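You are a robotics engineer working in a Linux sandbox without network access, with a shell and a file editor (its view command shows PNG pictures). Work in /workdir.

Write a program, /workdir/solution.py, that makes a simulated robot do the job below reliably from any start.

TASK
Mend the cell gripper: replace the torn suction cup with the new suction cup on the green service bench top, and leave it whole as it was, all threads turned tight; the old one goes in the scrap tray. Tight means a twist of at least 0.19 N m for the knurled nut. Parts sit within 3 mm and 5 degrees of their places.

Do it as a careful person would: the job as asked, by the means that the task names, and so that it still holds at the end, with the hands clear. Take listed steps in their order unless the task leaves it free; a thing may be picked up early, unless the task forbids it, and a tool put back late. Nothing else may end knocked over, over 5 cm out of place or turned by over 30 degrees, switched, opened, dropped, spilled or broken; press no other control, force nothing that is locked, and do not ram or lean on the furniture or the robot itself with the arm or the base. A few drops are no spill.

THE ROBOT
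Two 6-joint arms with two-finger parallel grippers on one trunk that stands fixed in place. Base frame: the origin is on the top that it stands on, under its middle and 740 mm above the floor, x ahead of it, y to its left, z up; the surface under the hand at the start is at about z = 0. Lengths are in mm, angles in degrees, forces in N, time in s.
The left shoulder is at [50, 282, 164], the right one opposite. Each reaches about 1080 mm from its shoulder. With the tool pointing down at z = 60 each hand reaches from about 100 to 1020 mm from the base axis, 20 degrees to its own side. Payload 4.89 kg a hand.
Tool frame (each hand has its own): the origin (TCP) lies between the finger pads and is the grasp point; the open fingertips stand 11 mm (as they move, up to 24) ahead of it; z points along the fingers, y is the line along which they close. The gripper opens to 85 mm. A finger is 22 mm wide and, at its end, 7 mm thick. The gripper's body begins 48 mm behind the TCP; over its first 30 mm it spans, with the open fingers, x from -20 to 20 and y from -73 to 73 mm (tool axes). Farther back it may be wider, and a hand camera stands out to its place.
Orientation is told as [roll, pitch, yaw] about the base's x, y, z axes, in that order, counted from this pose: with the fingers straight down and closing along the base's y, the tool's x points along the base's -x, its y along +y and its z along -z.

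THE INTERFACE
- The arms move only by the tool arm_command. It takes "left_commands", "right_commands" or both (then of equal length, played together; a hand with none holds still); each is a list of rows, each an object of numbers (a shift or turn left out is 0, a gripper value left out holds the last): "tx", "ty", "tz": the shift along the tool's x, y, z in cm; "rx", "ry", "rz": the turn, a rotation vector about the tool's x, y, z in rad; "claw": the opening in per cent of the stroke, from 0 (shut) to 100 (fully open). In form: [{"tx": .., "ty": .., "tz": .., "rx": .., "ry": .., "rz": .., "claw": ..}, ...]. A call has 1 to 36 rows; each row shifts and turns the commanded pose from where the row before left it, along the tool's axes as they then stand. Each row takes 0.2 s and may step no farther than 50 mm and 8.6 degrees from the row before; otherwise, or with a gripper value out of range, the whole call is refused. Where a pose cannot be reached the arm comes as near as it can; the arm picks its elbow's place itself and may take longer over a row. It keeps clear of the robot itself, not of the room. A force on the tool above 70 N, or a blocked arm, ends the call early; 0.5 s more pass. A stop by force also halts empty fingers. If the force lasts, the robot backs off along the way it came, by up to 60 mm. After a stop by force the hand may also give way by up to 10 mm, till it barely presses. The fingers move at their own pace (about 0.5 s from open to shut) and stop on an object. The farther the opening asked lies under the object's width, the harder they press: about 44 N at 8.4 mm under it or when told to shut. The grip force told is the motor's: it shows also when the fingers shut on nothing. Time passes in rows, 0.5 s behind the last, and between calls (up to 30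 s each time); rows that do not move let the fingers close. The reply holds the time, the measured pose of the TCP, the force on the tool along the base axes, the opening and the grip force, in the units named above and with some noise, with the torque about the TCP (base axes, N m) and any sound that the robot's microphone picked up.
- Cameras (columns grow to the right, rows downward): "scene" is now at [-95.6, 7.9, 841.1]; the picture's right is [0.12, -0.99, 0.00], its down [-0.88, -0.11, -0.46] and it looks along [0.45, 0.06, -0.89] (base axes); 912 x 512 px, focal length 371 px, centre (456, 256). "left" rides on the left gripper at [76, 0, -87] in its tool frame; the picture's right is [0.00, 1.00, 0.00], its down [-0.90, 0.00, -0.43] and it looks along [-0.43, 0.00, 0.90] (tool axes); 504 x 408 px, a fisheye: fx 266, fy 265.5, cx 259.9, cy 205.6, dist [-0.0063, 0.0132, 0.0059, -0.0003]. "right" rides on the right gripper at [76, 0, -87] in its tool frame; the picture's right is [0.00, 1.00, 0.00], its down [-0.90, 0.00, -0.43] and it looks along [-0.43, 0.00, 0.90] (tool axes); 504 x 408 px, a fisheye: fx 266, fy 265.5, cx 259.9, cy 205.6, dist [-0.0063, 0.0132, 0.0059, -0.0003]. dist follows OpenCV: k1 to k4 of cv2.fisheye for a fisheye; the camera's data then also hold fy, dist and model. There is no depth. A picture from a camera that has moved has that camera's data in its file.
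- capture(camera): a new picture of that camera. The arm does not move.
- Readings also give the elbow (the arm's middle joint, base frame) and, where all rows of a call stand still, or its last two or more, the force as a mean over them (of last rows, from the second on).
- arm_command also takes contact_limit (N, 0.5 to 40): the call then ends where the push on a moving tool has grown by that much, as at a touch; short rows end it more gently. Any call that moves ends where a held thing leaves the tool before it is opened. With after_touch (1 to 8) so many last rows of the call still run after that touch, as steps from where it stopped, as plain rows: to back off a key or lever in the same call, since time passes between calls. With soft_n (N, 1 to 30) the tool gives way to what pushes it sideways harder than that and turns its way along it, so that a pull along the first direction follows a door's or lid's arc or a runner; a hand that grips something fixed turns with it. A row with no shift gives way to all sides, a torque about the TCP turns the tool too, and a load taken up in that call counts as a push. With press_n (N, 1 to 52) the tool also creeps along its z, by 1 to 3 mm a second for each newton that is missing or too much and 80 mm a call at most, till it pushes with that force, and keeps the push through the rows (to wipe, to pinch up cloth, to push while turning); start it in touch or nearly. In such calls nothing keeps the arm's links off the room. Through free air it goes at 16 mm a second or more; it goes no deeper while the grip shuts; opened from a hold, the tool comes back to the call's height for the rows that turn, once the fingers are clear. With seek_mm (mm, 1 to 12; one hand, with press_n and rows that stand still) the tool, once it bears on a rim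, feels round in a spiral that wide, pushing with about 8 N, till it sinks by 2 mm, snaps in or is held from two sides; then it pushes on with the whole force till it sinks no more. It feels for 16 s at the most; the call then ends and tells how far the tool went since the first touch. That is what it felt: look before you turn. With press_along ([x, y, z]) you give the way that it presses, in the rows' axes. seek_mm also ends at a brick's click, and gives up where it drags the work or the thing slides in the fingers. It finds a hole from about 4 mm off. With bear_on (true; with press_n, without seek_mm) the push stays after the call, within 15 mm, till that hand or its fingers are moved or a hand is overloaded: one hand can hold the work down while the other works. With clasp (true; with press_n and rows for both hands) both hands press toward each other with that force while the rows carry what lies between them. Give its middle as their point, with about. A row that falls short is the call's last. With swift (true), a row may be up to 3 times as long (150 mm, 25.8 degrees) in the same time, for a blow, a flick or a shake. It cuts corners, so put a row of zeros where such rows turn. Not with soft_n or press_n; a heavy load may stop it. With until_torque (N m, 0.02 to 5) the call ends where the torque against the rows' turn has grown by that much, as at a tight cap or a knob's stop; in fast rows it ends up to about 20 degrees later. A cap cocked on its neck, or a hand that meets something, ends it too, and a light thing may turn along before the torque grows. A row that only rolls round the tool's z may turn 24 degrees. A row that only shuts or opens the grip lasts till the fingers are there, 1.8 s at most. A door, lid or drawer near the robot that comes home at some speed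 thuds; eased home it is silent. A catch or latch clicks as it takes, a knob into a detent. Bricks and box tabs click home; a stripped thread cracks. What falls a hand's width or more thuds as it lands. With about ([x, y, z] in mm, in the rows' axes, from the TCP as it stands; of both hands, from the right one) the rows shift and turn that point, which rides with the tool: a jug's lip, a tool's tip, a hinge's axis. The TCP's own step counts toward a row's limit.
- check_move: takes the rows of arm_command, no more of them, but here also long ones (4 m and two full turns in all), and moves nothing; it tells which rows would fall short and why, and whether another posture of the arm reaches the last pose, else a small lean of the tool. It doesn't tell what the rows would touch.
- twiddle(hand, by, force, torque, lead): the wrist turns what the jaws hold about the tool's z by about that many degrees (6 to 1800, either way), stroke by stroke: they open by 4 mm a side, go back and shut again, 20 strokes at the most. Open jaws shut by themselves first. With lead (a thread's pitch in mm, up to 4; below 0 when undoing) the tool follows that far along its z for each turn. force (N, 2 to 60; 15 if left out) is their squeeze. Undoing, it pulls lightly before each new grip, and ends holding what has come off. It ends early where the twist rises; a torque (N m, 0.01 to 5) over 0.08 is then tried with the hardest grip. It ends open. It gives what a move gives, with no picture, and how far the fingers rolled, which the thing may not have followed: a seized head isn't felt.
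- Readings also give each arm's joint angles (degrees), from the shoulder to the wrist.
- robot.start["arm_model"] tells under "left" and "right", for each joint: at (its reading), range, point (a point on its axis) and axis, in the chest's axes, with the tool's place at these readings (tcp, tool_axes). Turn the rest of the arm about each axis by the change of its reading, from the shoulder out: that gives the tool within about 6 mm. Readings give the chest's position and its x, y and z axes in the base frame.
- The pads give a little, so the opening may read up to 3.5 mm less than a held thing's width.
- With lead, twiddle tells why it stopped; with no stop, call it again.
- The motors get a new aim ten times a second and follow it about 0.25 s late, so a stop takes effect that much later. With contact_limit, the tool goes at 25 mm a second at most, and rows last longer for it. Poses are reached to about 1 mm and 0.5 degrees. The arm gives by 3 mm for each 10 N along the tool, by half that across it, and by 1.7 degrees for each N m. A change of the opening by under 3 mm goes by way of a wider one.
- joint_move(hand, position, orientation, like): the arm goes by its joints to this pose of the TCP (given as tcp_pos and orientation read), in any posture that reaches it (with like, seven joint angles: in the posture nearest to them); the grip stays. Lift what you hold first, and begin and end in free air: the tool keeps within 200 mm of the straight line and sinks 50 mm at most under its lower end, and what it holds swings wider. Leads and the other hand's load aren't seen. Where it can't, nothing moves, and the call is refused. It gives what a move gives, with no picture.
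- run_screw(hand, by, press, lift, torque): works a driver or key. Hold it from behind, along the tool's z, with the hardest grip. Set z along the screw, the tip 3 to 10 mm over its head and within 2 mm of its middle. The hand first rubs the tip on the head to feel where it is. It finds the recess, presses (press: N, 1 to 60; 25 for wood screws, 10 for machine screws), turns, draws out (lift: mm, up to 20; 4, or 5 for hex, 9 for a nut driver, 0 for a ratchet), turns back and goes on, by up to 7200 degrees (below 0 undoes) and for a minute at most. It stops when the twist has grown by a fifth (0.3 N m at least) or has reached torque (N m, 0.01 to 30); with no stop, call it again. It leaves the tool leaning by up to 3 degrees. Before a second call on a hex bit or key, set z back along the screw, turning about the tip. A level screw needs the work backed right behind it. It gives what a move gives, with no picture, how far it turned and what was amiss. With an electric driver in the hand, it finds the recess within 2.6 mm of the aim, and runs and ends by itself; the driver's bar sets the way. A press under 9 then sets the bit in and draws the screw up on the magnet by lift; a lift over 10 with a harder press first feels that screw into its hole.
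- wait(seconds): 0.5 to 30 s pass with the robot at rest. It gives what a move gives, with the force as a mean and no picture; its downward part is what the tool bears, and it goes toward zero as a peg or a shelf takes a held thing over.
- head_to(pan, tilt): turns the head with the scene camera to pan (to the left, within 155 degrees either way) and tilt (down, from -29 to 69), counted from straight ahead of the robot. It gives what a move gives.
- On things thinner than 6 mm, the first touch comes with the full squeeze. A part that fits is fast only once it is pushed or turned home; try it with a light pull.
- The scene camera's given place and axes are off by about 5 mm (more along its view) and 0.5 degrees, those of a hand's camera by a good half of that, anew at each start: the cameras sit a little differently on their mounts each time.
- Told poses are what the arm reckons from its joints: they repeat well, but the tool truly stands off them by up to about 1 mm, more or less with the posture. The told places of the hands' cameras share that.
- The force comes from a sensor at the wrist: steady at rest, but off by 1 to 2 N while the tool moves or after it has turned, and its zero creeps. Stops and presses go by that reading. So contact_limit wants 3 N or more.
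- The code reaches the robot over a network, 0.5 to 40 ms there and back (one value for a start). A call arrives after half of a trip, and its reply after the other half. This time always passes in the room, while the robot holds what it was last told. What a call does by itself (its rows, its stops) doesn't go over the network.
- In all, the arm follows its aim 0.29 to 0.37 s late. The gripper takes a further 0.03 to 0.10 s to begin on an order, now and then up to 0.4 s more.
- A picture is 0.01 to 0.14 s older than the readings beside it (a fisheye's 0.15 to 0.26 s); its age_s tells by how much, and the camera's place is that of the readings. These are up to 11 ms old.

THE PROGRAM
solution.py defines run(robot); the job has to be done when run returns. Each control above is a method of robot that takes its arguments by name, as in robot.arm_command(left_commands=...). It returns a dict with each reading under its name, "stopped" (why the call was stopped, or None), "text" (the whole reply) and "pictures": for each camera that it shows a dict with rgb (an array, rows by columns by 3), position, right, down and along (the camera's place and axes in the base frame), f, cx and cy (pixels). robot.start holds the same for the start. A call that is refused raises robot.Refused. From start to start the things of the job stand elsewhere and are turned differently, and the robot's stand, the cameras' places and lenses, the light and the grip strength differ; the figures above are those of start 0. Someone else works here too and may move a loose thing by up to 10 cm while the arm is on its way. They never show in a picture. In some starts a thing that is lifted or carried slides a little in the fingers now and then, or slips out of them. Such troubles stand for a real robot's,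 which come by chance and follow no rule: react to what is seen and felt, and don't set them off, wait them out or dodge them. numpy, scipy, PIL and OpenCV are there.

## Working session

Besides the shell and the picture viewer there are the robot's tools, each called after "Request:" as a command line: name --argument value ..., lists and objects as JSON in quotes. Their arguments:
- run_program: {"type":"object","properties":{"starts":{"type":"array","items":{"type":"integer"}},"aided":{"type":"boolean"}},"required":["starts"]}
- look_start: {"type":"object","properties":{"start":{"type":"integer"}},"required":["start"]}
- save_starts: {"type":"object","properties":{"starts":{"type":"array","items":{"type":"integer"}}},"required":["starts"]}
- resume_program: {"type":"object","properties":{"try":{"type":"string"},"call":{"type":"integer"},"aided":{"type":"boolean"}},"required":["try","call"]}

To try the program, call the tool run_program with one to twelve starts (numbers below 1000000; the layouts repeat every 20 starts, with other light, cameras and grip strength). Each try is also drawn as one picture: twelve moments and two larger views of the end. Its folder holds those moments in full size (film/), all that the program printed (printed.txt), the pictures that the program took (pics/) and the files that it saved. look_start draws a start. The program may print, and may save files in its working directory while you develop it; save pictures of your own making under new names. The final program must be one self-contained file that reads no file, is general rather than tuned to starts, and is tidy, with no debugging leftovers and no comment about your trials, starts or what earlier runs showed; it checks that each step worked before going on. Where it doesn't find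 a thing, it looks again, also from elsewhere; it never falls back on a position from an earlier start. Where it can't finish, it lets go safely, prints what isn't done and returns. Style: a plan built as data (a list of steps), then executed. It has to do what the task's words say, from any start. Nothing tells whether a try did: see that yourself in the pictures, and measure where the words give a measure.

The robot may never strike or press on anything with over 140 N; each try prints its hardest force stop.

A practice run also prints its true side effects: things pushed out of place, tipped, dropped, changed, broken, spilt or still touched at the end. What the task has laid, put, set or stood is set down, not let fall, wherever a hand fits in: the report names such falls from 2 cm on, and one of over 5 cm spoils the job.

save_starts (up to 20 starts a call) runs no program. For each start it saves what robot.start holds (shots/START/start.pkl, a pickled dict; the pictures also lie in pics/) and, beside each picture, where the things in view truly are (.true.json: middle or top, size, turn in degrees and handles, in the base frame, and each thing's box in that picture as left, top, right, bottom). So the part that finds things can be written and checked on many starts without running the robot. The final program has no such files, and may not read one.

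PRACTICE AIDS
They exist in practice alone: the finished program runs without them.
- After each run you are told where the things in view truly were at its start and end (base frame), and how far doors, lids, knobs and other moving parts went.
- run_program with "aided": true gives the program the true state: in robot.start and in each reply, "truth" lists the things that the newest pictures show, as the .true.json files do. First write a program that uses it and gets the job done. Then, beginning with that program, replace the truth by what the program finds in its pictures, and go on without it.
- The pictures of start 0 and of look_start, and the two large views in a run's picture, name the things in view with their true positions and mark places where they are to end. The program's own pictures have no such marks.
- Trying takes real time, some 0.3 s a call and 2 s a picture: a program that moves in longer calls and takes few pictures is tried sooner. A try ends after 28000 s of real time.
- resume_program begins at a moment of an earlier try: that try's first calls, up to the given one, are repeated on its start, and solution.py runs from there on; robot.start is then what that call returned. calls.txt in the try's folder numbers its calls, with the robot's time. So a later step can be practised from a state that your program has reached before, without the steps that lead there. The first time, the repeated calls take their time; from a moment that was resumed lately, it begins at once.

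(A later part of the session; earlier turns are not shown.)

```bash
cd /workdir; cat src/a_vision.py src/b_parts.py
```

```text
"""Mends the cell gripper: swaps its torn suction cup for the new one and turns the nut tight again."""

import contextlib
import itertools
from dataclasses import dataclass, replace

import cv2
import numpy as np
from scipy import ndimage
from scipy.optimize import least_squares
from scipy.spatial.transform import Rotation

# ---------------------------------------------------------------- geometry (mm, degrees)

X, Y, Z = np.eye(3)


def pose(place=(0, 0, 0), turn=(0, 0, 0)):
    """A 4x4 frame from a place and a rotation vector or matrix."""
    frame = np.eye(4)
    frame[:3, :3] = turn if np.ndim(turn) == 2 else Rotation.from_rotvec(turn, degrees=True).as_matrix()
    frame[:3, 3] = place
    return frame


def inverse(frame):
    return pose(-frame[:3, :3].T @ frame[:3, 3], frame[:3, :3].T)


def moved(frame, points):
    return np.asarray(points, float) @ frame[:3, :3].T + frame[:3, 3]


def raised(frame, height):
    return pose(height * Z) @ frame


def unit(vectors):
    return vectors / (np.linalg.norm(vectors, axis=-1, keepdims=True) + 1e-12)


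def angle(a, b):
    return float(np.degrees(np.arccos(np.clip(unit(a) @ unit(b), -1, 1))))


def heading(vector):
    return float(np.degrees(np.arctan2(vector[1], vector[0])))


def bearing(degrees):
    return np.array([np.cos(np.radians(degrees)), np.sin(np.radians(degrees)), 0.0])


class Box:
    """A coloured box in its part's frame."""

    def __init__(self, colour, xs, ys, zs):
        self.colour = colour
        self.low, self.high = np.array([xs, ys, zs], float).T

    def hit(self, eye, rays):
        """How far each ray runs before it meets the solid."""
        rays = np.where(np.abs(rays) < 1e-9, 1e-9, rays)
        a, b = (self.low - eye) / rays, (self.high - eye) / rays
        enter, leave = np.minimum(a, b).max(-1), np.maximum(a, b).min(-1)
        return np.where((enter < leave) & (enter > 0), enter, np.inf)

    def distance(self, points):
        beyond = np.maximum(self.low - points, points - self.high)
        return np.linalg.norm(np.maximum(beyond, 0), axis=-1) + np.minimum(beyond.max(-1), 0)

    def edges(self, eye):
        """Points on the solid's edges, and the way the edges run there."""
        points, tangents = [], []
        for axis in range(3):
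            i, j = (axis + 1) % 3, (axis + 2) % 3
            count = int(np.clip((self.high - self.low)[axis] / 2.5, 1, 24))
            along = np.linspace(self.low[axis], self.high[axis], count + 2)[1:-1]
            for a in (self.low, self.high):
                for b in (self.low, self.high):
                    line = np.empty((count, 3))
                    line[:, axis], line[:, i], line[:, j] = along, a[i], b[j]
                    points.append(line)
                    tangents.append(np.tile(np.eye(3)[axis], (count, 1)))
        return np.vstack(points), np.vstack(tangents)


class Rod:
    """A coloured cylinder along its part's z."""

    def __init__(self, colour, radius, zs, x=0.0):
        self.colour, self.radius, self.zs, self.centre = colour, radius, np.array(zs, float), x * X

    def hit(self, eye, rays):
        eye = eye - self.centre
        rays = np.where(np.abs(rays) < 1e-9, 1e-9, rays)
        a, b = (rays[:, :2] ** 2).sum(1), rays[:, :2] @ eye[:2]
        root = np.sqrt(np.maximum(b * b - a * (eye[:2] @ eye[:2] - self.radius ** 2), 0))
        caps = (self.zs[:, None] - eye[2]) / rays[:, 2]
        enter, leave = np.maximum((-b - root) / a, caps.min(0)), np.minimum((-b + root) / a, caps.max(0))
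        return np.where((enter < leave) & (enter > 0), enter, np.inf)

    def distance(self, points):
        side = np.linalg.norm((points - self.centre)[..., :2], axis=-1) - self.radius
        end = np.maximum(self.zs[0] - points[..., 2], points[..., 2] - self.zs[1])
        return np.hypot(np.maximum(side, 0), np.maximum(end, 0)) + np.minimum(np.maximum(side, end), 0)

    def edges(self, eye):
        spokes = np.array([bearing(a) for a in range(5, 360, 10)])
        points = [self.centre + self.radius * spokes + z * Z for z in self.zs]
        tangents = [np.cross(Z, spokes)] * 2
        toward = eye - self.centre
        reach = np.linalg.norm(toward[:2])
        if reach > 2 * self.radius:
            heights = np.linspace(*self.zs, int(np.ptp(self.zs) / 2.5) + 2)[1:-1, None]
            for side in (-1, 1):
                spoke = bearing(heading(toward) + side * np.degrees(np.arccos(self.radius / reach)))
                points.append(self.centre + self.radius * spoke + heights * Z)
                tangents.append(np.tile(Z, (len(heights), 1)))
        return np.vstack(points), np.vstack(tangents)


# ---------------------------------------------------------------- pictures

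GAMMA = 1.75
BENCH_COLOUR = np.array([125, 165, 140], np.float32)
HUES = {  # hue from, hue to, least saturation
    "red": (-18, 11, 0.42), "orange": (12, 30, 0.58), "brown": (11, 33, 0.42),
    "brass": (29, 85, 0.42), "green": (115, 170, 0.13), "blue": (200, 245, 0.42),
}


def likeness(colours, name):
    """How well white-balanced colours match a named one, from 0 to 1."""
    r, g, b = np.moveaxis(colours, -1, 0)
    top = np.maximum(np.maximum(r, g), b)
    saturation = (top - np.minimum(np.minimum(r, g), b)) / (top + 8)

    def over(value, limit, width):
        return np.clip((value - limit) / width + 0.5, 0, 1)

    if name == "steel":
        return over(0.14, saturation, 0.1) * over(0.1, (2 * g - r - b) / (2 * top + 8), 0.1) * over(top, 70, 30)
    first, last, least = HUES[name]
    hue = (np.degrees(np.arctan2(3 ** 0.5 * (g - b), 2 * r - g - b)) + 60) % 360 - 60
    return over(hue, first, 6) * over(last, hue, 6) * over(saturation, least, least / 2) * over(top, 20, 12)


class View:
    """A picture, balanced on the bench's green, with the camera's pose."""

    def __init__(self, picture, mount=np.eye(4), tool=None, screens=()):
        image = picture["rgb"].astype(np.float32)
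        r, g, b = np.moveaxis(image, -1, 0)
        bench = (g > 50) & (2 * g > 1.12 * (r + b)) & (g > 0.9 * b) & (g > r) & (g < 1.7 * b)
        self.image = image * BENCH_COLOUR / np.median(image[bench], axis=0) if bench.mean() > 0.02 else image
        self.picture, self.tool, self.screens = picture, tool, screens
        self.middle = np.array([picture["cx"], picture["cy"]])
        self.focal = np.array([picture["f"], picture.get("fy", picture["f"])])
        axes = np.array([picture["right"], picture["down"], picture["along"]], float).T
        self.told = pose(picture["position"], Rotation.from_matrix(axes).as_matrix())
        self.camera = self.told @ mount

    def spread(self, theta):
        """How many focal lengths from the picture's centre a ray at this angle lands."""
        if "dist" not in self.picture:
            return np.tan(np.minimum(theta, 1.5))
        return theta * (1 + sum(k * theta ** (2 * n + 2) for n, k in enumerate(self.picture["dist"])))

    def pixels(self, rays):
        """Columns and rows of points given in the camera's frame."""
        off_axis = np.hypot(rays[..., 0], rays[..., 1])[..., None] + 1e-9
        spread = self.spread(np.arctan2(off_axis, rays[..., 2:]))
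        return np.moveaxis(self.middle + self.focal * spread * rays[..., :2] / off_axis, -1, 0)

    def ray(self, pixel):
        offset = (pixel - self.middle) / self.focal
        thetas = np.linspace(0, 1.4, 200)
        theta = np.interp(np.linalg.norm(offset), self.spread(thetas), thetas)
        return self.camera[:3, :3] @ np.append(unit(offset) * np.sin(theta), np.cos(theta))

    def blobs(self, colour):
        """The ray to each patch of a colour, and the solid angle that the patch fills."""
        mask = np.uint8(likeness(cv2.GaussianBlur(self.image, (0, 0), 0.7), colour) > 0.5)
        if colour == "steel":  # the walls are grey too
            disc = cv2.getStructuringElement(cv2.MORPH_ELLIPSE, (65, 65))
            mask[cv2.morphologyEx(cv2.medianBlur(mask, 5), cv2.MORPH_OPEN, disc) > 0] = 0
        mask = cv2.morphologyEx(mask, cv2.MORPH_OPEN, np.ones((3, 3), np.uint8))
        _, _, stats, centres = cv2.connectedComponentsWithStats(mask)
        return [(self.ray(centre), area / self.focal.prod())
                for centre, area in zip(centres[1:], stats[1:, cv2.CC_STAT_AREA]) if area >= 20]

    def sample(self, rays):
        columns, rows = self.pixels(rays)
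        return np.stack([ndimage.map_coordinates(self.image[..., k], [rows, columns], order=1)
                         for k in range(3)], axis=-1)

    def colours(self, points):
        return self.sample(moved(inverse(self.camera), points))

    def sees(self, points):
        """Which points lie inside the picture and behind none of the screens, the (frame, solids) known to be there."""
        rays = moved(inverse(self.camera), points)
        columns, rows = self.pixels(rays)
        height, width = self.image.shape[:2]
        seen = (columns > 6) & (columns < width - 7) & (rows > 6) & (rows < height - 7) & (unit(rays)[..., 2] > 0.5)
        for frame, solids in self.screens:
            eye = moved(inverse(frame), self.camera[:3, 3])
            rays = moved(inverse(frame), points) - eye
            for solid in solids:
                seen &= solid.hit(eye, rays) > 1
        return seen


def first_hit(shape, eye, rays):
    """The colour and distance of the nearest solid along each ray."""
    depths = np.array([solid.hit(eye, rays) for solid in shape])
    names = np.array([solid.colour for solid in shape])[depths.argmin(0)]
    return np.where(np.isfinite(depths.min(0)), names, "air"), depths.min(0)


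def outline(shape, frame, view):
    """Visible points on the colour borders of a shape, with tangents, outward steps of one pixel and colours."""
    eye = moved(inverse(frame), view.camera[:3, 3])
    solids = [solid for solid in shape if solid.colour != "plain"]
    edges = [solid.edges(eye) for solid in solids]
    points, tangents = (np.vstack(column) for column in zip(*edges))
    names = np.repeat([solid.colour for solid in solids], [len(edge[0]) for edge in edges])
    rays = points - eye
    steps = unit(np.cross(tangents, rays)) * np.linalg.norm(rays, axis=1, keepdims=True) / view.picture["f"]
    (ahead, depth_ahead), (behind, depth_behind) = (first_hit(shape, eye, rays + s * steps) for s in (0.3, -0.3))
    steps[ahead == names] *= -1
    keep = ((ahead == names) != (behind == names)) & (np.minimum(depth_ahead, depth_behind) > 0.97)
    keep &= first_hit(shape, eye, rays - 2.0 * steps)[0] == names
    keep &= first_hit(shape, eye, rays + 2.0 * steps)[0] != names
    keep &= view.sees(moved(frame, points + 2 * steps)) & view.sees(moved(frame, points - 2 * steps))
    return points[keep], tangents[keep], steps[keep], names[keep]


def match(shape, frame, view, reach):
    """Looks up to reach pixels across the outline for the real border.

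    Gives the matched model points, the planes through the camera that their borders lie in,
    and the number of points looked at.
    """
    points, tangents, steps, names = outline(shape, frame, view)
    into_camera = inverse(view.camera) @ frame
    offsets = np.arange(-reach - 3, reach + 3.1, 0.5)
    strips = view.sample(moved(into_camera, points[:, None] + offsets[:, None] * steps[:, None]))
    inside = np.zeros(strips.shape[:2])
    for name in set(names):
        inside[names == name] = likeness(strips[names == name], name)
    drop = ndimage.correlate1d(inside, np.array([1, 1, 1, 1, 1, 0, -1, -1, -1, -1, -1]) / 5, axis=1)[:, 6:-6]
    best = (drop * (1 - 0.3 * (offsets[6:-6] / reach) ** 2)).argmax(1)
    rows = np.arange(len(points))
    found = drop[rows, best] > 0.45
    shift = offsets[best + 6]
    window = np.linspace(-2.5, 2.5, 11)
    for _ in range(2):
        across = points[:, None] + (shift[:, None] + window)[..., None] * steps[:, None]
        strips = view.sample(moved(into_camera, across)) ** GAMMA
        inner, outer = strips[:, :2].mean(1), strips[:, -2:].mean(1)
        contrast = inner - outer
        share = np.einsum("nkc,nc->nk", strips - outer[:, None], contrast) / ((contrast ** 2).sum(1)[:, None] + 1e-6)
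        shift = shift + (np.clip(share, -0.2, 1.2).mean(1) - 0.5) * 5.5
    borders = moved(into_camera, points + shift[:, None] * steps)
    planes = unit(np.cross(tangents @ into_camera[:3, :3].T, borders))
    planes *= np.sign((planes * (steps @ into_camera[:3, :3].T)).sum(1))[:, None]
    return points[found], planes[found], len(points)


def misses(matches, frame, views, cameras):
    """By how many pixels each matched model point misses its border."""
    return np.concatenate([(unit(moved(inverse(camera) @ frame, points)) * planes).sum(1) * view.picture["f"]
                           for (points, planes, _), view, camera in zip(matches, views, cameras)])


def fit(shape, guess, views, slack, axes=np.eye(3), reaches=(8, 4, 2, 2), within=1.0, mount_slack=None):
    """Fits a shape's outline to the views.

    slack holds how far the guess may be off along and about the three axes. With mount_slack the
    camera's seat on the hand is fitted too. Gives the pose, and the share of the outline that
    agrees to within so many pixels.
    """
    if not views:
        return guess, 0.0
    slack = np.concatenate([slack, mount_slack or np.zeros(6)])
    free = slack > 0
    pivot = pose(guess[:3, 3], axes)
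    seats = [view.camera for view in views]

    def state(values):
        change = np.zeros(12)
        change[free] = values * slack[free]
        seat = pose(change[6:9], change[9:])
        return pivot @ pose(change[:3], change[3:6]) @ inverse(pivot) @ guess, [camera @ seat for camera in seats]

    def residuals(values):
        frame, cameras = state(values)
        miss = misses(matches, frame, views, cameras)
        return np.concatenate([np.sign(miss) * scale * np.sqrt(np.log1p((miss / scale) ** 2)), values])

    values, frame = np.zeros(free.sum()), guess
    for reach in reaches:
        matches = [match(shape, frame, view, reach) for view in views]
        scale = reach / 4
        values = least_squares(residuals, values, max_nfev=12).x
        frame, cameras = state(values)
        for view, camera in zip(views, cameras):
            view.camera = camera
    agree = (np.abs(misses(matches, frame, views, cameras)) < within).sum()
    return frame, agree / sum(max(count, 12 * min(len(views), 2)) for _, _, count in matches)


def sightings(views, colour, area):
    """Places where both views see a patch of this colour and of about this area."""
    eyes = [view.camera[:3, 3] for view in views]
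    first, second = (view.blobs(colour) for view in views)
    for ray_a, size_a in first:
        for ray_b, size_b in second:
            far_a, far_b = np.linalg.lstsq(np.c_[ray_a, -ray_b], eyes[1] - eyes[0], rcond=None)[0]
            a, b = eyes[0] + far_a * ray_a, eyes[1] + far_b * ray_b
            sizes = np.array([size_a * far_a ** 2, size_b * far_b ** 2]) / area
            if (np.linalg.norm(a - b) < 3 + area ** 0.5 / 10 and -40 < a[2] < 150
                    and sizes.min() > 0.3 and sizes.max() < 2.2):
                yield (a + b) / 2


# ---------------------------------------------------------------- the cell gripper and its parts
# The cell gripper's frame: origin on the bench under the stud, x along the row of cups, air tubes toward -y.

SOCKETS = (-58.6, -38.2, 38.2, 58.6)
CUP_SEAT, PLATE_SEAT, NUT_SEAT = 64.0, 88.0, 108.0
PLATE_END, BOSS, STUD_TOP = 75.0, 28.0, 124.0
THREAD_PITCH, THREAD_TURNS = 1.0, 6.0
TIGHT, TIGHT_AIM = 0.19, 0.3
TRAY_HALF, TRAY_FLOOR, TRAY_RIM = np.array([65.0, 50.0]), 4.0, 35.0


def cup_shape(colour, x=0.0, z=0.0):
    return [Rod("brass", 5.9, (z + 0.3, z + 19), x), Rod("brass", 9.1, (z + 19, z + 24), x),
            Rod("brass", 5.9, (z + 24, z + 35.6), x), Rod(colour, 6.45, (z + 35.6, z + 52), x)]


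def plate_shape(z=0.0):
    return [Box("red", (-PLATE_END, PLATE_END), (-16, 16), (z, z + 6.2)),
            Box("red", (-BOSS / 2, BOSS / 2), (-16, 16), (z + 6, z + 19.7))]


def nut_shape(z=0.0):
    """Only the two faces of the nut's rim count as steel: its side mirrors whatever is around."""
    return [Rod("plain", 7, (z, z + 5)), Rod("steel", 12.5, (z + 5, z + 5.2)), Rod("plain", 13, (z + 6, z + 14)),
            Rod("steel", 12.5, (z + 14.8, z + 15)), Rod("plain", 3, (z + 14, z + 15.1))]


def cell_gripper_shape(torn_socket=None):
    cups = [cup_shape("plain" if x == torn_socket else "blue", x, CUP_SEAT)[-1] for x in SOCKETS]
    holes = [Rod("plain", 7.5, (PLATE_SEAT, PLATE_SEAT + 6.3), x) for x in SOCKETS]
    return plate_shape(PLATE_SEAT) + nut_shape(NUT_SEAT) + cups + holes


BLOCK = Box("plain", (-75, 75), (-20, 20), (46, 82))
TUBES = [Box("plain", (-62, 62), (-57, -20), (15, 63)), Box("plain", (-58, 58), (-65, -57), (20, 60)),
         Box("plain", (-53, 53), (-72, -65), (20, 57)), Box("plain", (-46, 46), (-81, -72), (25, 52))]
BODY = [Box("plain", (-70, 70), (-50, 50), (0, 8)), Rod("plain", 32, (0, 50)), BLOCK, Rod("plain", 3, (82, STUD_TOP))]
ENVELOPE = Box("plain", (-75, 75), (-20, 20), (0, STUD_TOP))
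TRAY_SHAPE = [Box("orange", (-63.7, 63.7), (-48.7, 48.7), (0, TRAY_RIM))]
TRAY_WALLS = [Box("plain", xs, ys, (0, TRAY_RIM)) for xs, ys in (
    ((-65, -61), (-50, 50)), ((61, 65), (-50, 50)), ((-65, 65), (-50, -46)), ((-65, 65), (46, 50)))]


@dataclass(eq=False)
class Part:
    name: str
    shape: list
    patches: dict             # by which it is found: for each colour, the height over its foot and the area
    rests: tuple              # turns about its x in which it may lie
    round: bool = True
    width: float = 0.0        # between the fingers
    hold: float = 0.0         # the height at which it is gripped
    past: float = 7.0         # how far the fingertips go past that
    entry: float = 0.0        # how far it is guided on the way to its seat
    within: float = 1.0       # how many pixels its outline may be off the shape's
    seat: np.ndarray = None
    frame: np.ndarray = None  # where it was last seen or left
    seated: bool = False
    missed: bool = False      # whether the last glance failed to show it
    tries: int = 0            # how often the hand has set out for it since it last had it

    @property
    def place(self):
        return moved(self.frame, self.hold * Z)

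    @property
    def height(self):
        return self.points(pose())[:, 2].max()

    @property
    def pad_depth(self):
        """How far ahead of the TCP the fingers bear on it."""
        return fingertip(self.width) - self.past

    def points(self, frame):
        return moved(frame, np.vstack([solid.edges(np.zeros(3))[0][::3] for solid in self.shape]))

    def grounded(self, frame):
        """The pose with this attitude in which the part rests on z = 0, over the origin."""
        points = self.points(frame)
        return pose(-np.append(points[:, :2].mean(0), points[:, 2].min())) @ frame

    def attitudes(self, rest):
        yaws = [0] if self.round and rest % 180 == 0 else range(0, 360 if rest % 180 else 180, 10)
        return [pose(turn=yaw * Z) @ pose(turn=rest * X) for yaw in yaws]


def make_parts():
    cup = dict(rests=(0, 50, 90), width=13, hold=44, past=15, entry=19)
    parts = [
        Part("nut", nut_shape(), {"steel": (15, 480)}, (0, 40, 90, 180), width=26, hold=10, entry=11),
        Part("plate", plate_shape(), {"red": (8, 4200)}, (0, 90, 180), round=False, width=32, hold=13, entry=37),
        Part("torn cup", cup_shape("brown"), {"brown": (44, 220), "brass": (19, 330)}, within=1.8, **cup),
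        Part("new cup", cup_shape("blue"), {"blue": (45, 190)}, **cup),
        Part("tray", TRAY_SHAPE, {"orange": (28, 13500)}, (0,), round=False, within=2.5),
    ]
    return {part.name: part for part in parts}
```

```bash
cd /workdir; cat src/c_hand.py
```

```text
# ---------------------------------------------------------------- the robot's hand

DOWN = np.diag([-1.0, 1.0, -1.0])
ROW_KEYS = ("tx", "ty", "tz", "rx", "ry", "rz")
MAX_ROWS = 36
TRAVEL_HEIGHT = 190.0
WRIST_RANGE, FULL_STRETCH = 160.0, 815.0
TURNING_ROOM, FOREARM_ROOM = 125.0, 68.0
TOUCH = 6.0
OPEN, JAW_ROOM = 85.0, 12.0


class Setback(Exception):
    """A step did not work out, but may on another attempt."""


def upright(place, yaw):
    """The tool's pose with the fingers straight down."""
    return pose(place, yaw * Z) @ pose(turn=DOWN)


def leaning(lean):
    """The tool's attitude when leant by so much toward its camera's side."""
    return pose(turn=DOWN) @ pose(turn=-lean * Y)


def fingertip(gap):
    """How far the fingertips stand ahead of the TCP."""
    return np.sqrt(57.15 ** 2 - (gap / 2 - 5.5) ** 2) - 32.56


def finger_boxes(gap):
    """What the hand's camera cannot see past, in the tool's frame."""
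    tip, pad = fingertip(gap), gap / 2
    boxes = [Box("plain", (-25, 25), (-75, 75), (-110, -48))]
    for side in (-1, 1):
        boxes.append(Box("plain", (-12, 12), sorted((side * (pad - 0.5), side * (pad + 12))), (tip - 40, tip + 1)))
        boxes.append(Box("plain", (-21, 21), sorted((side * min(pad, 12), side * 78)), (-60, tip - 33)))
    return boxes


def hand_balls(gap):
    """The hand as balls (x, y, z, radius) in the tool's frame."""
    tip, pad = fingertip(gap), gap / 2
    half = [(x, pad + 3.5, tip - back, 3.5) for x in (-8, 0, 8) for back in (3.5, 12, 20, 30)]
    half += [(x, y, z, r) for x in (-7, 7) for y, z, r in (
        (pad + 10, tip - 42, 8), (pad + 25, tip - 52, 8), (pad / 2 + 42, -55, 10), (15, -48, 13))]
    half += [(0, 55, -75, 16), (76, 12, -97, 25)]
    body = [(x, 0, z, r) for x, z, r in (
        (0, -100, 42), (0, -150, 45), (0, -200, 55), (0, -250, 65), (50, -120, 25), (-38, -100, 20))]
    return np.vstack([half, np.array(half) * [1, -1, 1, 1], body])


def lowest_point(tool, gap):
    """How high the hand's lowest point is at this pose."""
    balls = hand_balls(gap)
    return (moved(tool, balls[:, :3])[:, 2] - balls[:, 3]).min()


class Hand:
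    def __init__(self, robot, side):
        self.robot, self.side, self.reply = robot, side, robot.start
        self.mount = np.eye(4)
        self.load = None
        self.screens = []
        self.blocked = []      # poses that it did not get to
        self.clearings = None  # places over which it has room to turn
        model = robot.start["arm_model"][side]
        self.base = np.array(model["point"][0]) + robot.start["chest position"]
        self.shoulder = np.array(model["point"][1]) + robot.start["chest position"]
        self.wrist_offset = -np.dot(model["axis"][1], np.subtract(model["tcp"], model["point"][0]))
        self.link_length = np.dot(model["axis"][5], np.subtract(model["tcp"], model["point"][5]))
        self.tool_length = np.dot(model["tool_axes"][2], np.subtract(model["tcp"], model["point"][5]))

    def reading(self, name):
        return np.array(self.reply[f"{self.side}_{name}"], float)

    @property
    def tool(self):
        turn = Rotation.from_euler("xyz", self.reading("orientation"), degrees=True).as_matrix()
        return pose(self.reading("tcp_pos"), turn @ DOWN)

    @property
    def gap(self):
        return float(self.reading("finger_gap"))

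    @property
    def twist(self):
        return float(self.reading("ft_torque")[2])

    def outward(self, place):
        """The way that the arm points, as seen from above, when its wrist is over this place."""
        reach = (place - self.base)[:2]
        return heading(reach) + np.degrees(np.arcsin(np.clip(self.wrist_offset / np.linalg.norm(reach), -1, 1)))

    def link(self, tool):
        """The way that the wrist's link runs from the forearm to the tool's axis at this pose."""
        return unit(np.cross(tool[:3, 2], bearing(self.outward(moved(tool, -self.tool_length * Z)) + 90)))

    def wrist(self, tool):
        """How far the last joint stands from the middle of its range at this pose."""
        return heading(-self.link(tool) @ tool[:3, :3])

    def upright(self, place, wrist):
        return upright(place, self.outward(place) + wrist)

    def forearm_end(self, tool):
        """Points on the axis of the joint at the forearm's end, from the wrist's link across to the forearm."""
        wrist = moved(tool, -self.tool_length * Z)
        across = np.outer((0, 0.33, 0.67, 1), self.wrist_offset * bearing(self.outward(wrist) + 90))
        return wrist - self.link_length * self.link(tool) + across

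    def stretch(self, tool):
        """How far the forearm's end is from the arm's base before the hand comes down to this pose."""
        over = raised(tool, max(TRAVEL_HEIGHT + 25 - tool[2, 3], 0))
        return np.linalg.norm(self.forearm_end(over)[0] - self.base)

    def reaches(self, tool):
        """Whether the arm gets to this pose; it leans steeply only away from its base, which keeps its wrist high."""
        wrist_range = WRIST_RANGE if angle(tool[:3, 2], -Z) < 45 else 35
        return abs(self.wrist(tool)) < wrist_range and self.stretch(tool) < FULL_STRETCH

    def awkwardness(self, tool):
        """A cost for turning the wrist, for having it far out or near the trunk, and for poses that were blocked."""
        like = sum(np.linalg.norm((tool - other)[:2, 3]) < 60 and np.trace(tool[:3, :3].T @ other[:3, :3]) > 2.9
                   for other in self.blocked)
        strain = max(170 - moved(tool, -self.tool_length * Z)[0], self.stretch(tool) - FULL_STRETCH + 60, 0)
        return abs(self.wrist(tool) - self.wrist(self.tool)) / 300 + strain / 20 + 10 * like

    def send(self, rows, **options):
        """Plays the rows and tells whether all of them ran."""
        for first in range(0, len(rows), MAX_ROWS):
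            self.reply = self.robot.arm_command(**{f"{self.side}_commands": rows[first:first + MAX_ROWS]}, **options)
            self.check_load()
            if self.reply["stopped"]:
                return False
        return True

    def check_load(self):
        if self.load and self.gap < 5:
            part, self.load = self.load, None
            part.frame = pose(self.tool[:3, 3] * (1, 1, 0), heading(part.frame[:3, 0]) * Z)
            raise Setback(f"the {part.name} slipped out of the fingers")

    def rows(self, target, step):
        change = inverse(self.tool) @ target
        turn = Rotation.from_matrix(change[:3, :3]).as_rotvec()
        count = int(max(np.linalg.norm(change[:3, 3]) / step, np.degrees(np.linalg.norm(turn)) / 8)) + 1
        shifts = [Rotation.from_rotvec(-turn * n / count).apply(change[:3, 3]) / count / 10 for n in range(count)]
        return [dict(zip(ROW_KEYS, map(float, [*shift, *turn / count]))) for shift in shifts]

    def glide(self, target, step=None):
        """A straight move through free air; if it does not get there, the hand goes back."""
        start, force, step = self.tool, self.reading("force"), step or (20 if self.load else 45)
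        for _ in range(2):
            if not self.send(self.rows(target, step)) and "left the tool" not in self.reply["stopped"]:
                break
            if np.linalg.norm(self.tool[:3, 3] - target[:3, 3]) < 4:
                return
            if np.linalg.norm(self.reading("force") - force) > 3 * TOUCH:
                break
        self.blocked.append(target)
        self.send(self.rows(start, step))
        raise Setback("the arm did not get to its aim")

    def feel(self, target, step=3.0, limit=TOUCH):
        """A straight move that ends at a touch; tells whether it went all the way."""
        return self.send(self.rows(target, step), contact_limit=limit)

    def spin(self, degrees, rise=0.0, step=23):
        """Turns the upright tool about its own axis, anticlockwise as seen from above."""
        count = int(abs(degrees) / step) + 1
        self.send([{"rz": float(-np.radians(degrees) / count), "tz": float(-rise / count / 10)}] * count)

    def rise(self, height=TRAVEL_HEIGHT):
        if self.tool[2, 3] < height - 4:
            self.glide(raised(self.tool, height - self.tool[2, 3]))

    def step_out(self):
        """Shifts to the nearest clearing, away from the walls, the trunk and the other arm."""
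        if self.clearings is not None:
            shifts = (self.clearings - self.tool[:3, 3]) * (1, 1, 0)
            shift = shifts[np.linalg.norm(shifts, axis=1).argmin()]
            if np.linalg.norm(shift) > 10:
                self.glide(pose(shift) @ self.tool)

    def travel(self, target, height=TRAVEL_HEIGHT):
        """Goes over everything on the bench to stand above the target, in its attitude."""
        self.rise(height)
        over = raised(target, max(height - target[2, 3], 0))
        leans = angle(self.tool[:3, 2], -Z) > 3
        if leans or max(map(angle, self.tool[:3, :3].T, over[:3, :3].T)) > 20:
            self.step_out()
        if leans:
            self.glide(self.upright(self.tool[:3, 3], self.wrist(self.tool)))
        turn = self.wrist(over) - self.wrist(self.tool)
        if abs(turn) > 40:
            self.spin(turn)
        self.glide(over)

    def sink(self, tool):
        """Goes down to this pose, feeling its way wherever it might meet something; tells whether it got there."""
        clear = max(STUD_TOP + 40, tool[2, 3])
        if self.tool[2, 3] > clear and not self.load:
            self.glide(raised(tool, clear - tool[2, 3]))
        return self.feel(tool, 20, limit=10)

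    def come_down(self, tool):
        if not self.sink(tool):
            self.blocked.append(tool)
            raise Setback("the hand met something on its way down")

    def jaws(self, gap):
        self.send([{"claw": float(100 * gap / OPEN)}])

    def close_on(self, part, width):
        self.jaws(0)
        if not -4 < self.gap - width < 7:
            self.jaws(width + JAW_ROOM)
            part.seated = False
            raise Setback(f"the fingers did not close on the {part.name}")

    def let_go(self):
        self.load = None
        self.jaws(min(self.gap + JAW_ROOM, OPEN))

    def look(self):
        self.reply = self.robot.wait(seconds=0.5)
        self.check_load()
        picture = self.robot.capture(camera=self.side)["pictures"][self.side]
        return View(picture, self.mount, self.tool, [(self.tool, finger_boxes(self.gap)), *self.screens])


# ---------------------------------------------------------------- the bench

CELL = 4.0
GRID = np.stack(np.meshgrid(np.arange(0, 900, CELL), np.arange(-700, 700, CELL), [0.0], indexing="ij"), -1)[:, :, 0]
CLUTTER_HEIGHT, EDGE_MARGIN = 26.0, 25.0


def on_grid(values, points):
    return ndimage.map_coordinates(values, np.moveaxis((points - GRID[0, 0])[..., :2] / CELL, -1, 0),
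                                   order=1, mode="nearest")


def distance_to(things, points):
    """From each point to the nearest of these (frame, solids) pairs."""
    distances = [np.full(points.shape[:-1], 1e3)]
    for frame, solids in things:
        local = moved(inverse(frame), points)
        distances += [solid.distance(local) for solid in solids]
    return np.min(distances, axis=0)


class Bench:
    """Where the bench top is bare, and where it ends."""

    def __init__(self, views, known):
        green = np.zeros(GRID.shape[:2], bool)
        for view in views:
            green |= ndimage.binary_opening(view.sees(GRID) & (likeness(view.colours(GRID), "green") > 0.5))
        labels, _ = ndimage.label(ndimage.binary_opening(green, iterations=3))
        top = (labels == np.bincount(labels[labels > 0]).argmax()).astype(np.uint8)
        top = cv2.fillConvexPoly(np.zeros_like(top), cv2.convexHull(cv2.findNonZero(top)), 1)
        self.to_edge = ndimage.distance_transform_edt(top) * CELL
        self.clutter = ndimage.binary_opening(~green & (distance_to(known, GRID + 4 * Z) > 9))
        self.mark([])

    def mark(self, points):
        """Notes that something stands at these points."""
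        for point in points:
            self.clutter[tuple(np.rint((point - GRID[0, 0])[:2] / CELL).astype(int))] = True
        self.to_clutter = ndimage.distance_transform_edt(~self.clutter) * CELL

    def distance(self, points, margin):
        """To unknown things, taken as low, and to this margin along the bench's edge, where a wall may stand."""
        over = np.maximum(points[..., 2] - CLUTTER_HEIGHT, 0)
        return np.minimum(np.hypot(on_grid(self.to_clutter, points), over), on_grid(self.to_edge, points) - margin)
```

```bash
cd /workdir; sed -n 1,420p src/d_job.py
```

```text
# ---------------------------------------------------------------- the job

STROKE = 280.0
STEEPEST = 70.0
NEAR, FAR = 160.0, 290.0
AGREED = 0.6
DRAG = 80.0


def tilt(frame):
    return angle(frame[:3, 2], Z)


def on_the_level(frame):
    return pose(frame[:3, 3] * (1, 1, 0), heading(frame[:3, 0]) * Z)


def guesses(part, rest, height, place, views):
    """The poses of a part that rests this way up with this height of its axis at the place, the likeliest first."""
    ray = place - (views[0].camera + views[1].camera)[:3, 3] / 2
    frames = []
    for attitude in part.attitudes(rest):
        frame = pose(place - moved(attitude, height * Z)) @ attitude
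        lowest = part.points(frame)[:, 2].min()
        frames.append(pose(-ray * lowest / ray[2]) @ frame if lowest < (5 if part.round else 25) else frame)

    def share_found(frame):
        matches = [match(part.shape, frame, view, 5) for view in views]
        return sum(len(points) for points, _, _ in matches) / max(sum(count for _, _, count in matches), 24)

    return sorted(frames, key=share_found, reverse=True)


def is_in_place(part, frame, place):
    """Whether a part at this pose is within 3 mm and 5 degrees of the place."""
    change = inverse(place) @ frame
    shift = np.linalg.norm(moved(change, part.hold * Z) - part.hold * Z)
    return shift < 3 and tilt(change) < 5 and (part.round or abs(change[1, 0]) < np.radians(5))


def is_over_seat(part, frame):
    """Whether a part at this pose stands upright on the way to its seat, as it does when it has fallen back."""
    return part.seat is not None and tilt(frame) < 8 and np.linalg.norm((frame - part.seat)[:2, 3]) < 2


def is_upside_down(part):
    return tilt(part.frame) > 112


def is_on_edge(part):
    return not part.round and abs(part.frame[2, 1]) > 0.64


def can_stand(grip, width):
    """Whether the hand can stand a part upright that it holds in this grip."""
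    balls, up = hand_balls(width), grip[:3, 2]
    lowest = (moved(inverse(grip), balls[:, :3])[:, 2] - 1.25 * balls[:, 3]).min()
    return lowest > 1 and angle(up, -Z) < (STEEPEST if up[0] > 0 else 40)


def grasp_aims(part):
    """Where and from what side the fingers might take a part: the pose of the point between them, and the width."""
    x, y, axis = part.frame[:3, :3].T
    spins = range(0, 360, 10 if part.round else 90) if tilt(part.frame) < 25 else ()
    aims = [(part.frame @ upright(part.hold * Z, spin), BOSS if spin % 180 and not part.round else part.width)
            for spin in spins]
    across = unit(np.cross(Z, axis))
    if is_on_edge(part):
        lines = []
    elif not part.round and is_upside_down(part):
        lines = [(moved(part.frame, 3 * Z) + 25 * side * x, side * y, part.width) for side in (-1, 1)]
    elif not part.round:
        lines = [(part.place + higher * axis, side * line, width) for side in (-1, 1)
                 for higher, line, width in ((0, y, part.width), (4, x, BOSS))]
    elif not 8 < tilt(part.frame) < 165:
        lines = [(part.place, bearing(way), part.width) for way in range(0, 360, 20)]
    else:
        lines = [(moved(part.frame, height * Z), side * line, width) for side in (-1, 1) for height, line, width in (
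            (part.hold, across, part.width), (8, across, part.width), (part.height / 2, axis, part.height))]
    for (point, line, width), lean in itertools.product(lines, (0, 15, 25, 35)):
        flank = unit(np.cross(Z, line))
        if abs(line[2]) < 0.65:
            aims.append((pose(point, np.c_[flank, line, np.cross(flank, line)]) @ pose(turn=-lean * Y), width))
    return aims


def grasps(part, to_stand):
    """Tool poses that grip a part, each with its width and a cost; with to_stand, cheaper if they get it upright."""
    options, shifts = [], (0 * X, -3 * X, 3 * X, -4 * Y, 4 * Y)
    stands, ground = tilt(part.frame) < 25, part.points(part.frame)[:, 2].min()
    for (aim, width), shift, short in itertools.product(grasp_aims(part), shifts, np.arange(0, part.past, 2.0)):
        tool = aim @ pose(shift + (part.past - short - fingertip(width)) * Z)
        grip = inverse(tool) @ part.frame
        cost = np.abs(shift) @ (0.5, 1.5, 0) + short * (1.1 if stands else 0.5) + 8 * (width != part.width)
        cost += 12 * (stands and angle(grip[:3, 2], -Z) > 5)
        if to_stand and not can_stand(grip, width):
            cost += 10 + (20 * (grip[0, 2] < (0.35 if part.round else 0.5)) if is_upside_down(part) else 0)
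        if lowest_point(tool, width + JAW_ROOM) > max(ground, 0) + 1.5:
            options.append((tool, width, cost))
    return options


class Job:
    """The left hand does the work; the right one keeps out of its way."""

    def __init__(self, robot):
        self.robot = robot
        self.hand, self.idle_hand = Hand(robot, "left"), Hand(robot, "right")
        self.parts = make_parts()
        self.frame = None       # of the cell gripper
        self.sound_cups = []    # the sockets whose cups stay
        self.bench = None
        self.grip = None        # the held part's pose in the tool's frame
        self.square = False     # whether the held part sits straight and where the fingers took it
        self.standable = True   # whether the hand can lean so that the held part stands upright
        self.undone = 0.0       # how far the nut has been turned from tight
        self.survey = []

    # ------------------------------------------------------------ room to move

    def cell_gripper(self):
        """The solids of the cell gripper that stay where they are."""
        return BODY + [solid for x in self.sound_cups for solid in cup_shape("blue", x, CUP_SEAT)[1:]]

    def obstacles(self, but=None):
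        things = [(self.frame, self.cell_gripper() + TUBES), (pose(), [Rod("plain", 45, (0, 900))]),
                  (pose(self.hand.base), [Rod("plain", 170, (-200, 700))]),
                  (pose(self.idle_hand.base), [Rod("plain", 100, (-200, 700))]),
                  (pose(self.idle_hand.shoulder), [Rod("plain", 80, (-90, 700))])]
        return things + [(part.frame, TRAY_WALLS if part.name == "tray" else part.shape)
                         for part in self.parts.values() if part is not but and part.frame is not None]

    def room(self, points, but=None, margin=EDGE_MARGIN):
        return np.minimum(distance_to(self.obstacles(but), points), self.bench.distance(points, margin))

    def clears_forearm(self, tool):
        return distance_to([(self.frame, [ENVELOPE])], self.hand.forearm_end(tool)).min() > FOREARM_ROOM

    def chart(self, views, known):
        self.bench = Bench(views, known)
        roomy = self.room(GRID + FAR * Z) > TURNING_ROOM
        self.hand.clearings = np.vstack([GRID[roomy], self.frame[:3, 3]])

    def merits(self, tools, gaps, but=None):
        """With how much room and ease the hand comes down to each of these poses; -inf where it cannot."""
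        merits = np.full(len(tools), -np.inf)
        reached = np.flatnonzero([self.hand.reaches(tool) and self.clears_forearm(tool) for tool in tools])
        if len(reached):
            balls = np.array([hand_balls(gap) for gap in np.broadcast_to(gaps, len(tools))[reached]])
            centres, radii = np.array([moved(tools[k], ball[:, :3]) for k, ball in zip(reached, balls)]), balls[0, :, 3]
            ways = centres[:, None] + np.array([0, 8, 18, 30, 45, 70])[:, None, None] * Z
            rooms = ((self.room(ways, but, 10 + radii / 3.5) - radii) / (0.6 + radii / 9)).min((1, 2))
            for k, room, lowest in zip(reached, rooms, (centres[..., 2] - radii).min(1)):
                if min(room, lowest) > -3:
                    merits[k] = min(room, 8) + 3 * min(room, 0) - self.hand.awkwardness(tools[k])
        return merits

    def best(self, tools, gaps, but=None, costs=0.0):
        """The index of the tool pose with the most merit for its cost."""
        merits = self.merits(tools, gaps, but) - costs
        if not np.isfinite(merits).any():
            raise Setback("there is no room for the hand")
        return int(merits.argmax())

    # ------------------------------------------------------------ finding things

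    def look_pair(self, place, height, yaws):
        """Two views of a place from above, side by side; none if the hand cannot go there."""
        if self.hand.gap < 60 and not self.hand.load:
            self.hand.rise()
            self.hand.jaws(OPEN)
        over, inward = place * (1, 1, 0) + height * Z, bearing(heading(self.frame[:3, 3] - place))
        stands = np.array(list(itertools.product((0, 40, 80), yaws)))
        tools = [upright(over + short * inward + 50 * bearing(yaw), yaw) for short, yaw in stands]
        spans = np.array([moved(tool, [(x, y, -80) for x in (0, 76) for y in (-40, 40)]) for tool in tools])
        costs = np.maximum(100 - self.room(spans).min(1), 0) + 1.5 * stands[:, 0]
        firsts, seconds = (tools @ pose(side * Y) for side in (-40, 40))
        try:
            choice = self.best(firsts, OPEN, costs=costs - self.merits(seconds, OPEN))
        except Setback:
            return []
        self.hand.travel(firsts[choice])
        views = []
        for tool in (firsts[choice], seconds[choice]):
            self.hand.glide(tool)
            views.append(self.hand.look())
        return views

    def afloat(self, part, frame):
        """How far a part in this pose is from anything that it could rest on; below 0 where it cuts into that."""
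        points = np.vstack([part.points(frame), moved(frame, (part.hold + 5) * Z)])
        points = points[np.linalg.norm((points - self.parts["new cup"].seat[:3, 3])[:, :2], axis=1) > 8]
        things = [(other.frame, other.shape) for other in self.parts.values() if other.seated and other is not part]
        return min(points[:, 2].min(), distance_to([(self.frame, self.cell_gripper()), *things], points).min())

    def spot(self, part, views):
        """The part's pose as a pair of views shows it, or None."""
        if not views:
            return None
        slack = (6, 6, 0, 0, 0, 8) if part.rests == (0,) else (6, 6, 8, 12, 12, 8)
        last = self.frame if part.frame is None else part.frame
        patches = [(height, place) for colour, (height, area) in part.patches.items()
                   for place in sightings(views, colour, area) if on_grid(self.bench.to_edge, place[None]) > 5]
        starts = [frame for frame in (part.frame, part.seat) if frame is not None]
        for patch, rest in itertools.product(patches, part.rests):
            starts += guesses(part, rest, *patch, views)[:2]
        found = []
        for start in starts:
            frame, agreed = fit(part.shape, start, views, slack, within=part.within)
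            afloat, away = self.afloat(part, frame), np.linalg.norm((frame - last)[:3, 3])
            blue = min(likeness(view.colours(moved(frame, [part.hold * Z])), "blue") for view in views) > 0.5
            if agreed > AGREED and afloat > -4.5 and ("blue" in part.patches or not blue):
                likely = 0.2 * is_over_seat(part, frame) - min(abs(afloat), 5) / 25 - away / 1000
                found.append((agreed + likely, agreed, frame))
        if not found:
            return None
        _, agreed, frame = max(found, key=lambda entry: entry[0])
        if frame[:3, 0] @ last[:3, 0] < 0:  # its ends look alike: take it to lie the same way round as before
            frame = frame @ pose(turn=180 * Z)
        lowest = part.points(frame)[:, 2].min()
        if abs(lowest) > 3:
            return frame
        if tilt(frame) < 15:
            level, agreed_level = fit(part.shape, on_the_level(frame), views, (3, 3, 0.2, 0, 0, 3), within=part.within)
            if agreed_level > agreed - 0.08:
                return level
        return raised(frame, -lowest)

    def look_closely(self, part):
        """Sees a part from near by, where it was last or where that look leads; gives the views, or None."""
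        yaws = np.arange(0, 360, 15)
        for _ in range(3):
            aim = part.place
            views = self.look_pair(aim, NEAR, yaws)
            if not views:
                break
            frame = self.spot(part, views)
            if frame is None:
                yaws = heading(-views[0].tool[:3, 0]) + np.arange(60, 181, 15)
                continue
            part.frame = frame
            if np.linalg.norm((part.place - aim)[:2]) < 35:
                return views
        return None

    def locate(self, part):
        """Looks for a part where it was last, then all round the cell gripper; gives the views that show it."""
        centre = self.frame[:3, 3]
        lookouts = [(centre + off * bearing(way), height, way + np.array([135, 180, 225]))
                    for off, height, ways in ((110, FAR, (180, 0, 90, 270)), (70, NEAR, (180, 0))) for way in ways]
        lookouts += [(np.array([420.0, y, 0]), FAR, range(0, 360, 15)) for y in (330, -200)]
        last = part.frame
        views = last is not None and self.look_closely(part)
        while not views and lookouts:
            part.frame = self.spot(part, self.look_pair(*lookouts.pop(0)))
            views = part.frame is not None and self.look_closely(part)
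            if not views:
                part.frame = last
        if not views:
            raise Setback(f"the {part.name} is nowhere to be seen")
        return views

    def look_at_seats(self):
        across = heading(self.frame[:3, 1])
        return self.look_pair(self.frame[:3, 3], TRAVEL_HEIGHT, (across, across + 180))

    def confirm(self, part, place, views):
        """Makes sure that a part sits in its place, by these views or else by a search for it."""
        frame, agreed = fit(part.shape, place, views, (3, 3, 3, 2, 2, 2))
        if agreed < 0.45 or not is_in_place(part, frame, place):
            self.locate(part)
            if not is_in_place(part, part.frame, place):
                raise Setback(f"the {part.name} does not sit in its place")
        part.frame, part.seated = place, True

    # ------------------------------------------------------------ taking and placing

    def glance_at(self, part):
        """A last look from just over the part; gives how it has shifted. One missed twice running is only hidden."""
        frame, agreed = fit(part.shape, part.frame, [self.hand.look()], (2, 2, 0, 0, 0, 1), within=part.within)
        shows = agreed > (0.45 if tilt(part.frame) < 0.5 else 0.25)
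        part.missed = not shows and not part.missed
        if part.missed:
            raise Setback(f"the {part.name} is no longer where it was seen")
        shift = frame @ inverse(part.frame) if shows and np.linalg.norm((frame - part.frame)[:3, 3]) > 1 else pose()
        part.frame = shift @ part.frame
        return shift

    def pick(self, part, look=True, to_stand=True):
        """Grips a part as it lies and lifts it free."""
        hand, look = self.hand, look and not part.seated
        if look:
            self.locate(part)
            self.lay_open(part)
            if part.name == "nut" and is_over_seat(part, part.frame):  # its thread may have caught
                part.seated, self.undone = True, 360 * THREAD_TURNS
                self.unscrew(part.name)
                return
            if is_in_place(part, part.frame, part.seat):
                part.frame, part.seated = part.seat, True
        options = grasps(part, to_stand)
        if not options:
            raise Setback(f"the {part.name} lies so that it cannot be gripped")
        tools, widths, costs = map(np.array, zip(*options))
        tool, width, _ = options[self.best(tools, widths + JAW_ROOM, part, costs)]
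        hand.jaws(width + JAW_ROOM)
        hand.travel(tool)
        hand.come_down(raised(tool, 36))
        if look:
            tool = self.glance_at(part) @ tool
        if not (hand.feel(raised(tool, 5), 5) and hand.feel(tool, 2)) and hand.tool[2, 3] > tool[2, 3] + 2:
            hand.blocked.append(tool)
            raise Setback(f"the fingers met something on the way to the {part.name}")
        hand.close_on(part, width)
        grip, part.tries = inverse(hand.tool) @ part.frame, 0
        self.grip, hand.load = pose(-moved(grip, part.height / 2 * Z) * Y) @ grip, part
        self.square = max(tilt(part.frame), angle(tool[:3, 2], -Z)) < 0.5 and width == part.width
        self.standable = can_stand(inverse(tool) @ part.frame, width)
        guided, part.seated = part.entry if part.seated else 0, False
        if not hand.feel(raised(hand.tool, guided + 8), 4, limit=15):
            hand.let_go()
            raise Setback(f"the {part.name} does not lift freely")
        if not guided:
            self.draw_out(part)

    def draw_out(self, part):
        """Moves the held part sideways from under the cell gripper or its air tubes, if they overhang it."""
        way_up = part.points(self.hand.tool @ self.grip) + np.array([10, 25, 40, 60])[:, None, None] * Z
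        shifts = [far * bearing(way) for far in (0, 15, 30, 45) for way in range(0, 360, 30)]
        overhangs = [(self.frame, [BLOCK, *TUBES])]
        shift = max(shifts, key=lambda shift: min(distance_to(overhangs, way_up + shift).min(), 3))
        if shift.any():
            self.hand.feel(pose(shift) @ self.hand.tool, 5)

    def take(self, part):
        """Gets the part into the hand, gripped straight from above."""
        if self.hand.load is not part:
            self.pick(part)
        for _ in range(4):
            if self.square:
                return
            self.stand_aside(part)
            self.pick(part, look=part.name != "nut" or self.standable)  # on its side, the nut shows no face
        raise Setback(f"the {part.name} does not come to stand upright")

    def check_grip(self, part):
        """Sees how the part sits in the fingers now, and gives that view."""
        view = self.hand.look()
        guess, axes = view.tool @ self.grip, view.tool[:3, :3]
        steady, agreed = fit(part.shape, guess, [view], (1, 1, 0, 0, 0, 1), axes, (4, 2, 2))
        starts = [guess]
        if agreed < 0.35 and not part.round:
            pads = view.tool @ pose(part.pad_depth * Z)
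            starts = [pads @ pose(turn=swing * Y) @ inverse(pads) @ guess for swing in range(-70, 71, 10)]
        slid, agreed_slid = max((fit(part.shape, start, [view], (4, 1, 4, 0, 8, 1), axes, (12, 8, 4, 2, 2))
                                 for start in starts), key=lambda entry: entry[1])
        shift = (inverse(view.tool) @ steady - self.grip)[0, 3]
        if agreed > max(agreed_slid - 0.2, 0.3) and abs(shift) < 1.2:
            self.grip = pose(-shift / 2 * X) @ inverse(view.tool) @ steady
        elif agreed_slid > 0.45:
            self.grip, self.square = inverse(view.tool) @ slid, False
            if angle(slid[:3, 2], guess[:3, 2]) > 18:
                part.frame, self.standable = slid, can_stand(self.grip, part.width)
                raise Setback(f"the {part.name} has swung round in the fingers")
        return view

    def carry(self, part, frames, costs=0.0):
        """Brings the held part over the most roomy of these poses, high enough for it to swing, and gives that pose."""
        tools = [frame @ inverse(self.grip) for frame in frames]
        choice = self.best(tools, self.hand.gap + JAW_ROOM, part, costs)
        hanging = part.pad_depth + np.linalg.norm(part.points(self.grip) - part.pad_depth * Z, axis=1).max()
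        self.hand.travel(tools[choice], max(TRAVEL_HEIGHT, STUD_TOP + hanging + (10 if self.square else 35)))
        return frames[choice]

    def lower(self, frame, entry=0.0):
        """Lowers the held part toward this pose till it bears on something."""
        tool = frame @ inverse(self.grip)
        for height, step in ((entry + 9, 5), (entry + 3, 2), (-6, 1.5)):
            if not self.hand.feel(raised(tool, height), step):
                return

    def height_over(self, frame):
        return (self.hand.tool @ self.grip - frame)[2, 3]

    def release(self, part, frame):
        self.hand.let_go()
        part.frame = frame
        self.hand.feel(raised(self.hand.tool, 30), 10, limit=15)

    def free_spots(self, part):
        """Upright poses on bare bench, with room all round, and their costs."""
        pitch = 6 if self.square or not part.round else 9
        places = GRID[::pitch, ::pitch].reshape(-1, 3)
        away, reach, to_idle_arm = (np.linalg.norm((places - point)[:, :2], axis=1)
                                    for point in (self.hand.tool[:3, 3], self.hand.base, self.idle_hand.base))
        handy = (reach > 360) & (reach < 680) & (to_idle_arm > (200 if self.square else 280))
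        places, away = places[handy], away[handy]
        tray = self.parts["tray"]
        spots = []
        for yaw in range(0, 180, 180 if part.round else 90 if self.square else 30):
            turn = self.frame[:3, :3] @ pose(turn=yaw * Z)[:3, :3]
            prints = places[:, None] + part.points(pose(turn=turn))[::4] * (1, 1, 0)
            room = np.min([self.room(prints + z * Z, part) for z in (5, 45)], axis=0)
            room = np.minimum(room, distance_to([(tray.frame, tray.shape)], prints)).min(1)
            costs = away / 60 + np.maximum(55 - room, 0) / 5
            spots += [(pose(places[k], turn), costs[k]) for k in np.argsort(costs) if room[k] > 20]
        if not spots:
            raise Setback("the bench has no free spot")
        spins = range(0, 360, 20 if part.round else 180)
        spots = sorted(spots, key=lambda spot: spot[1])[:24 if self.square else None]
        return zip(*[(frame @ pose(turn=spin * Z), cost) for frame, cost in spots for spin in spins])

    def stand_aside(self, part):
        """Stands the held part on a bare spot of the bench, or else lays it there to be gripped better."""
        frames, costs = map(np.array, self.free_spots(part))
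        if is_upside_down(part) and not part.round:
            self.swing_down(part, frames, costs)
            return
```

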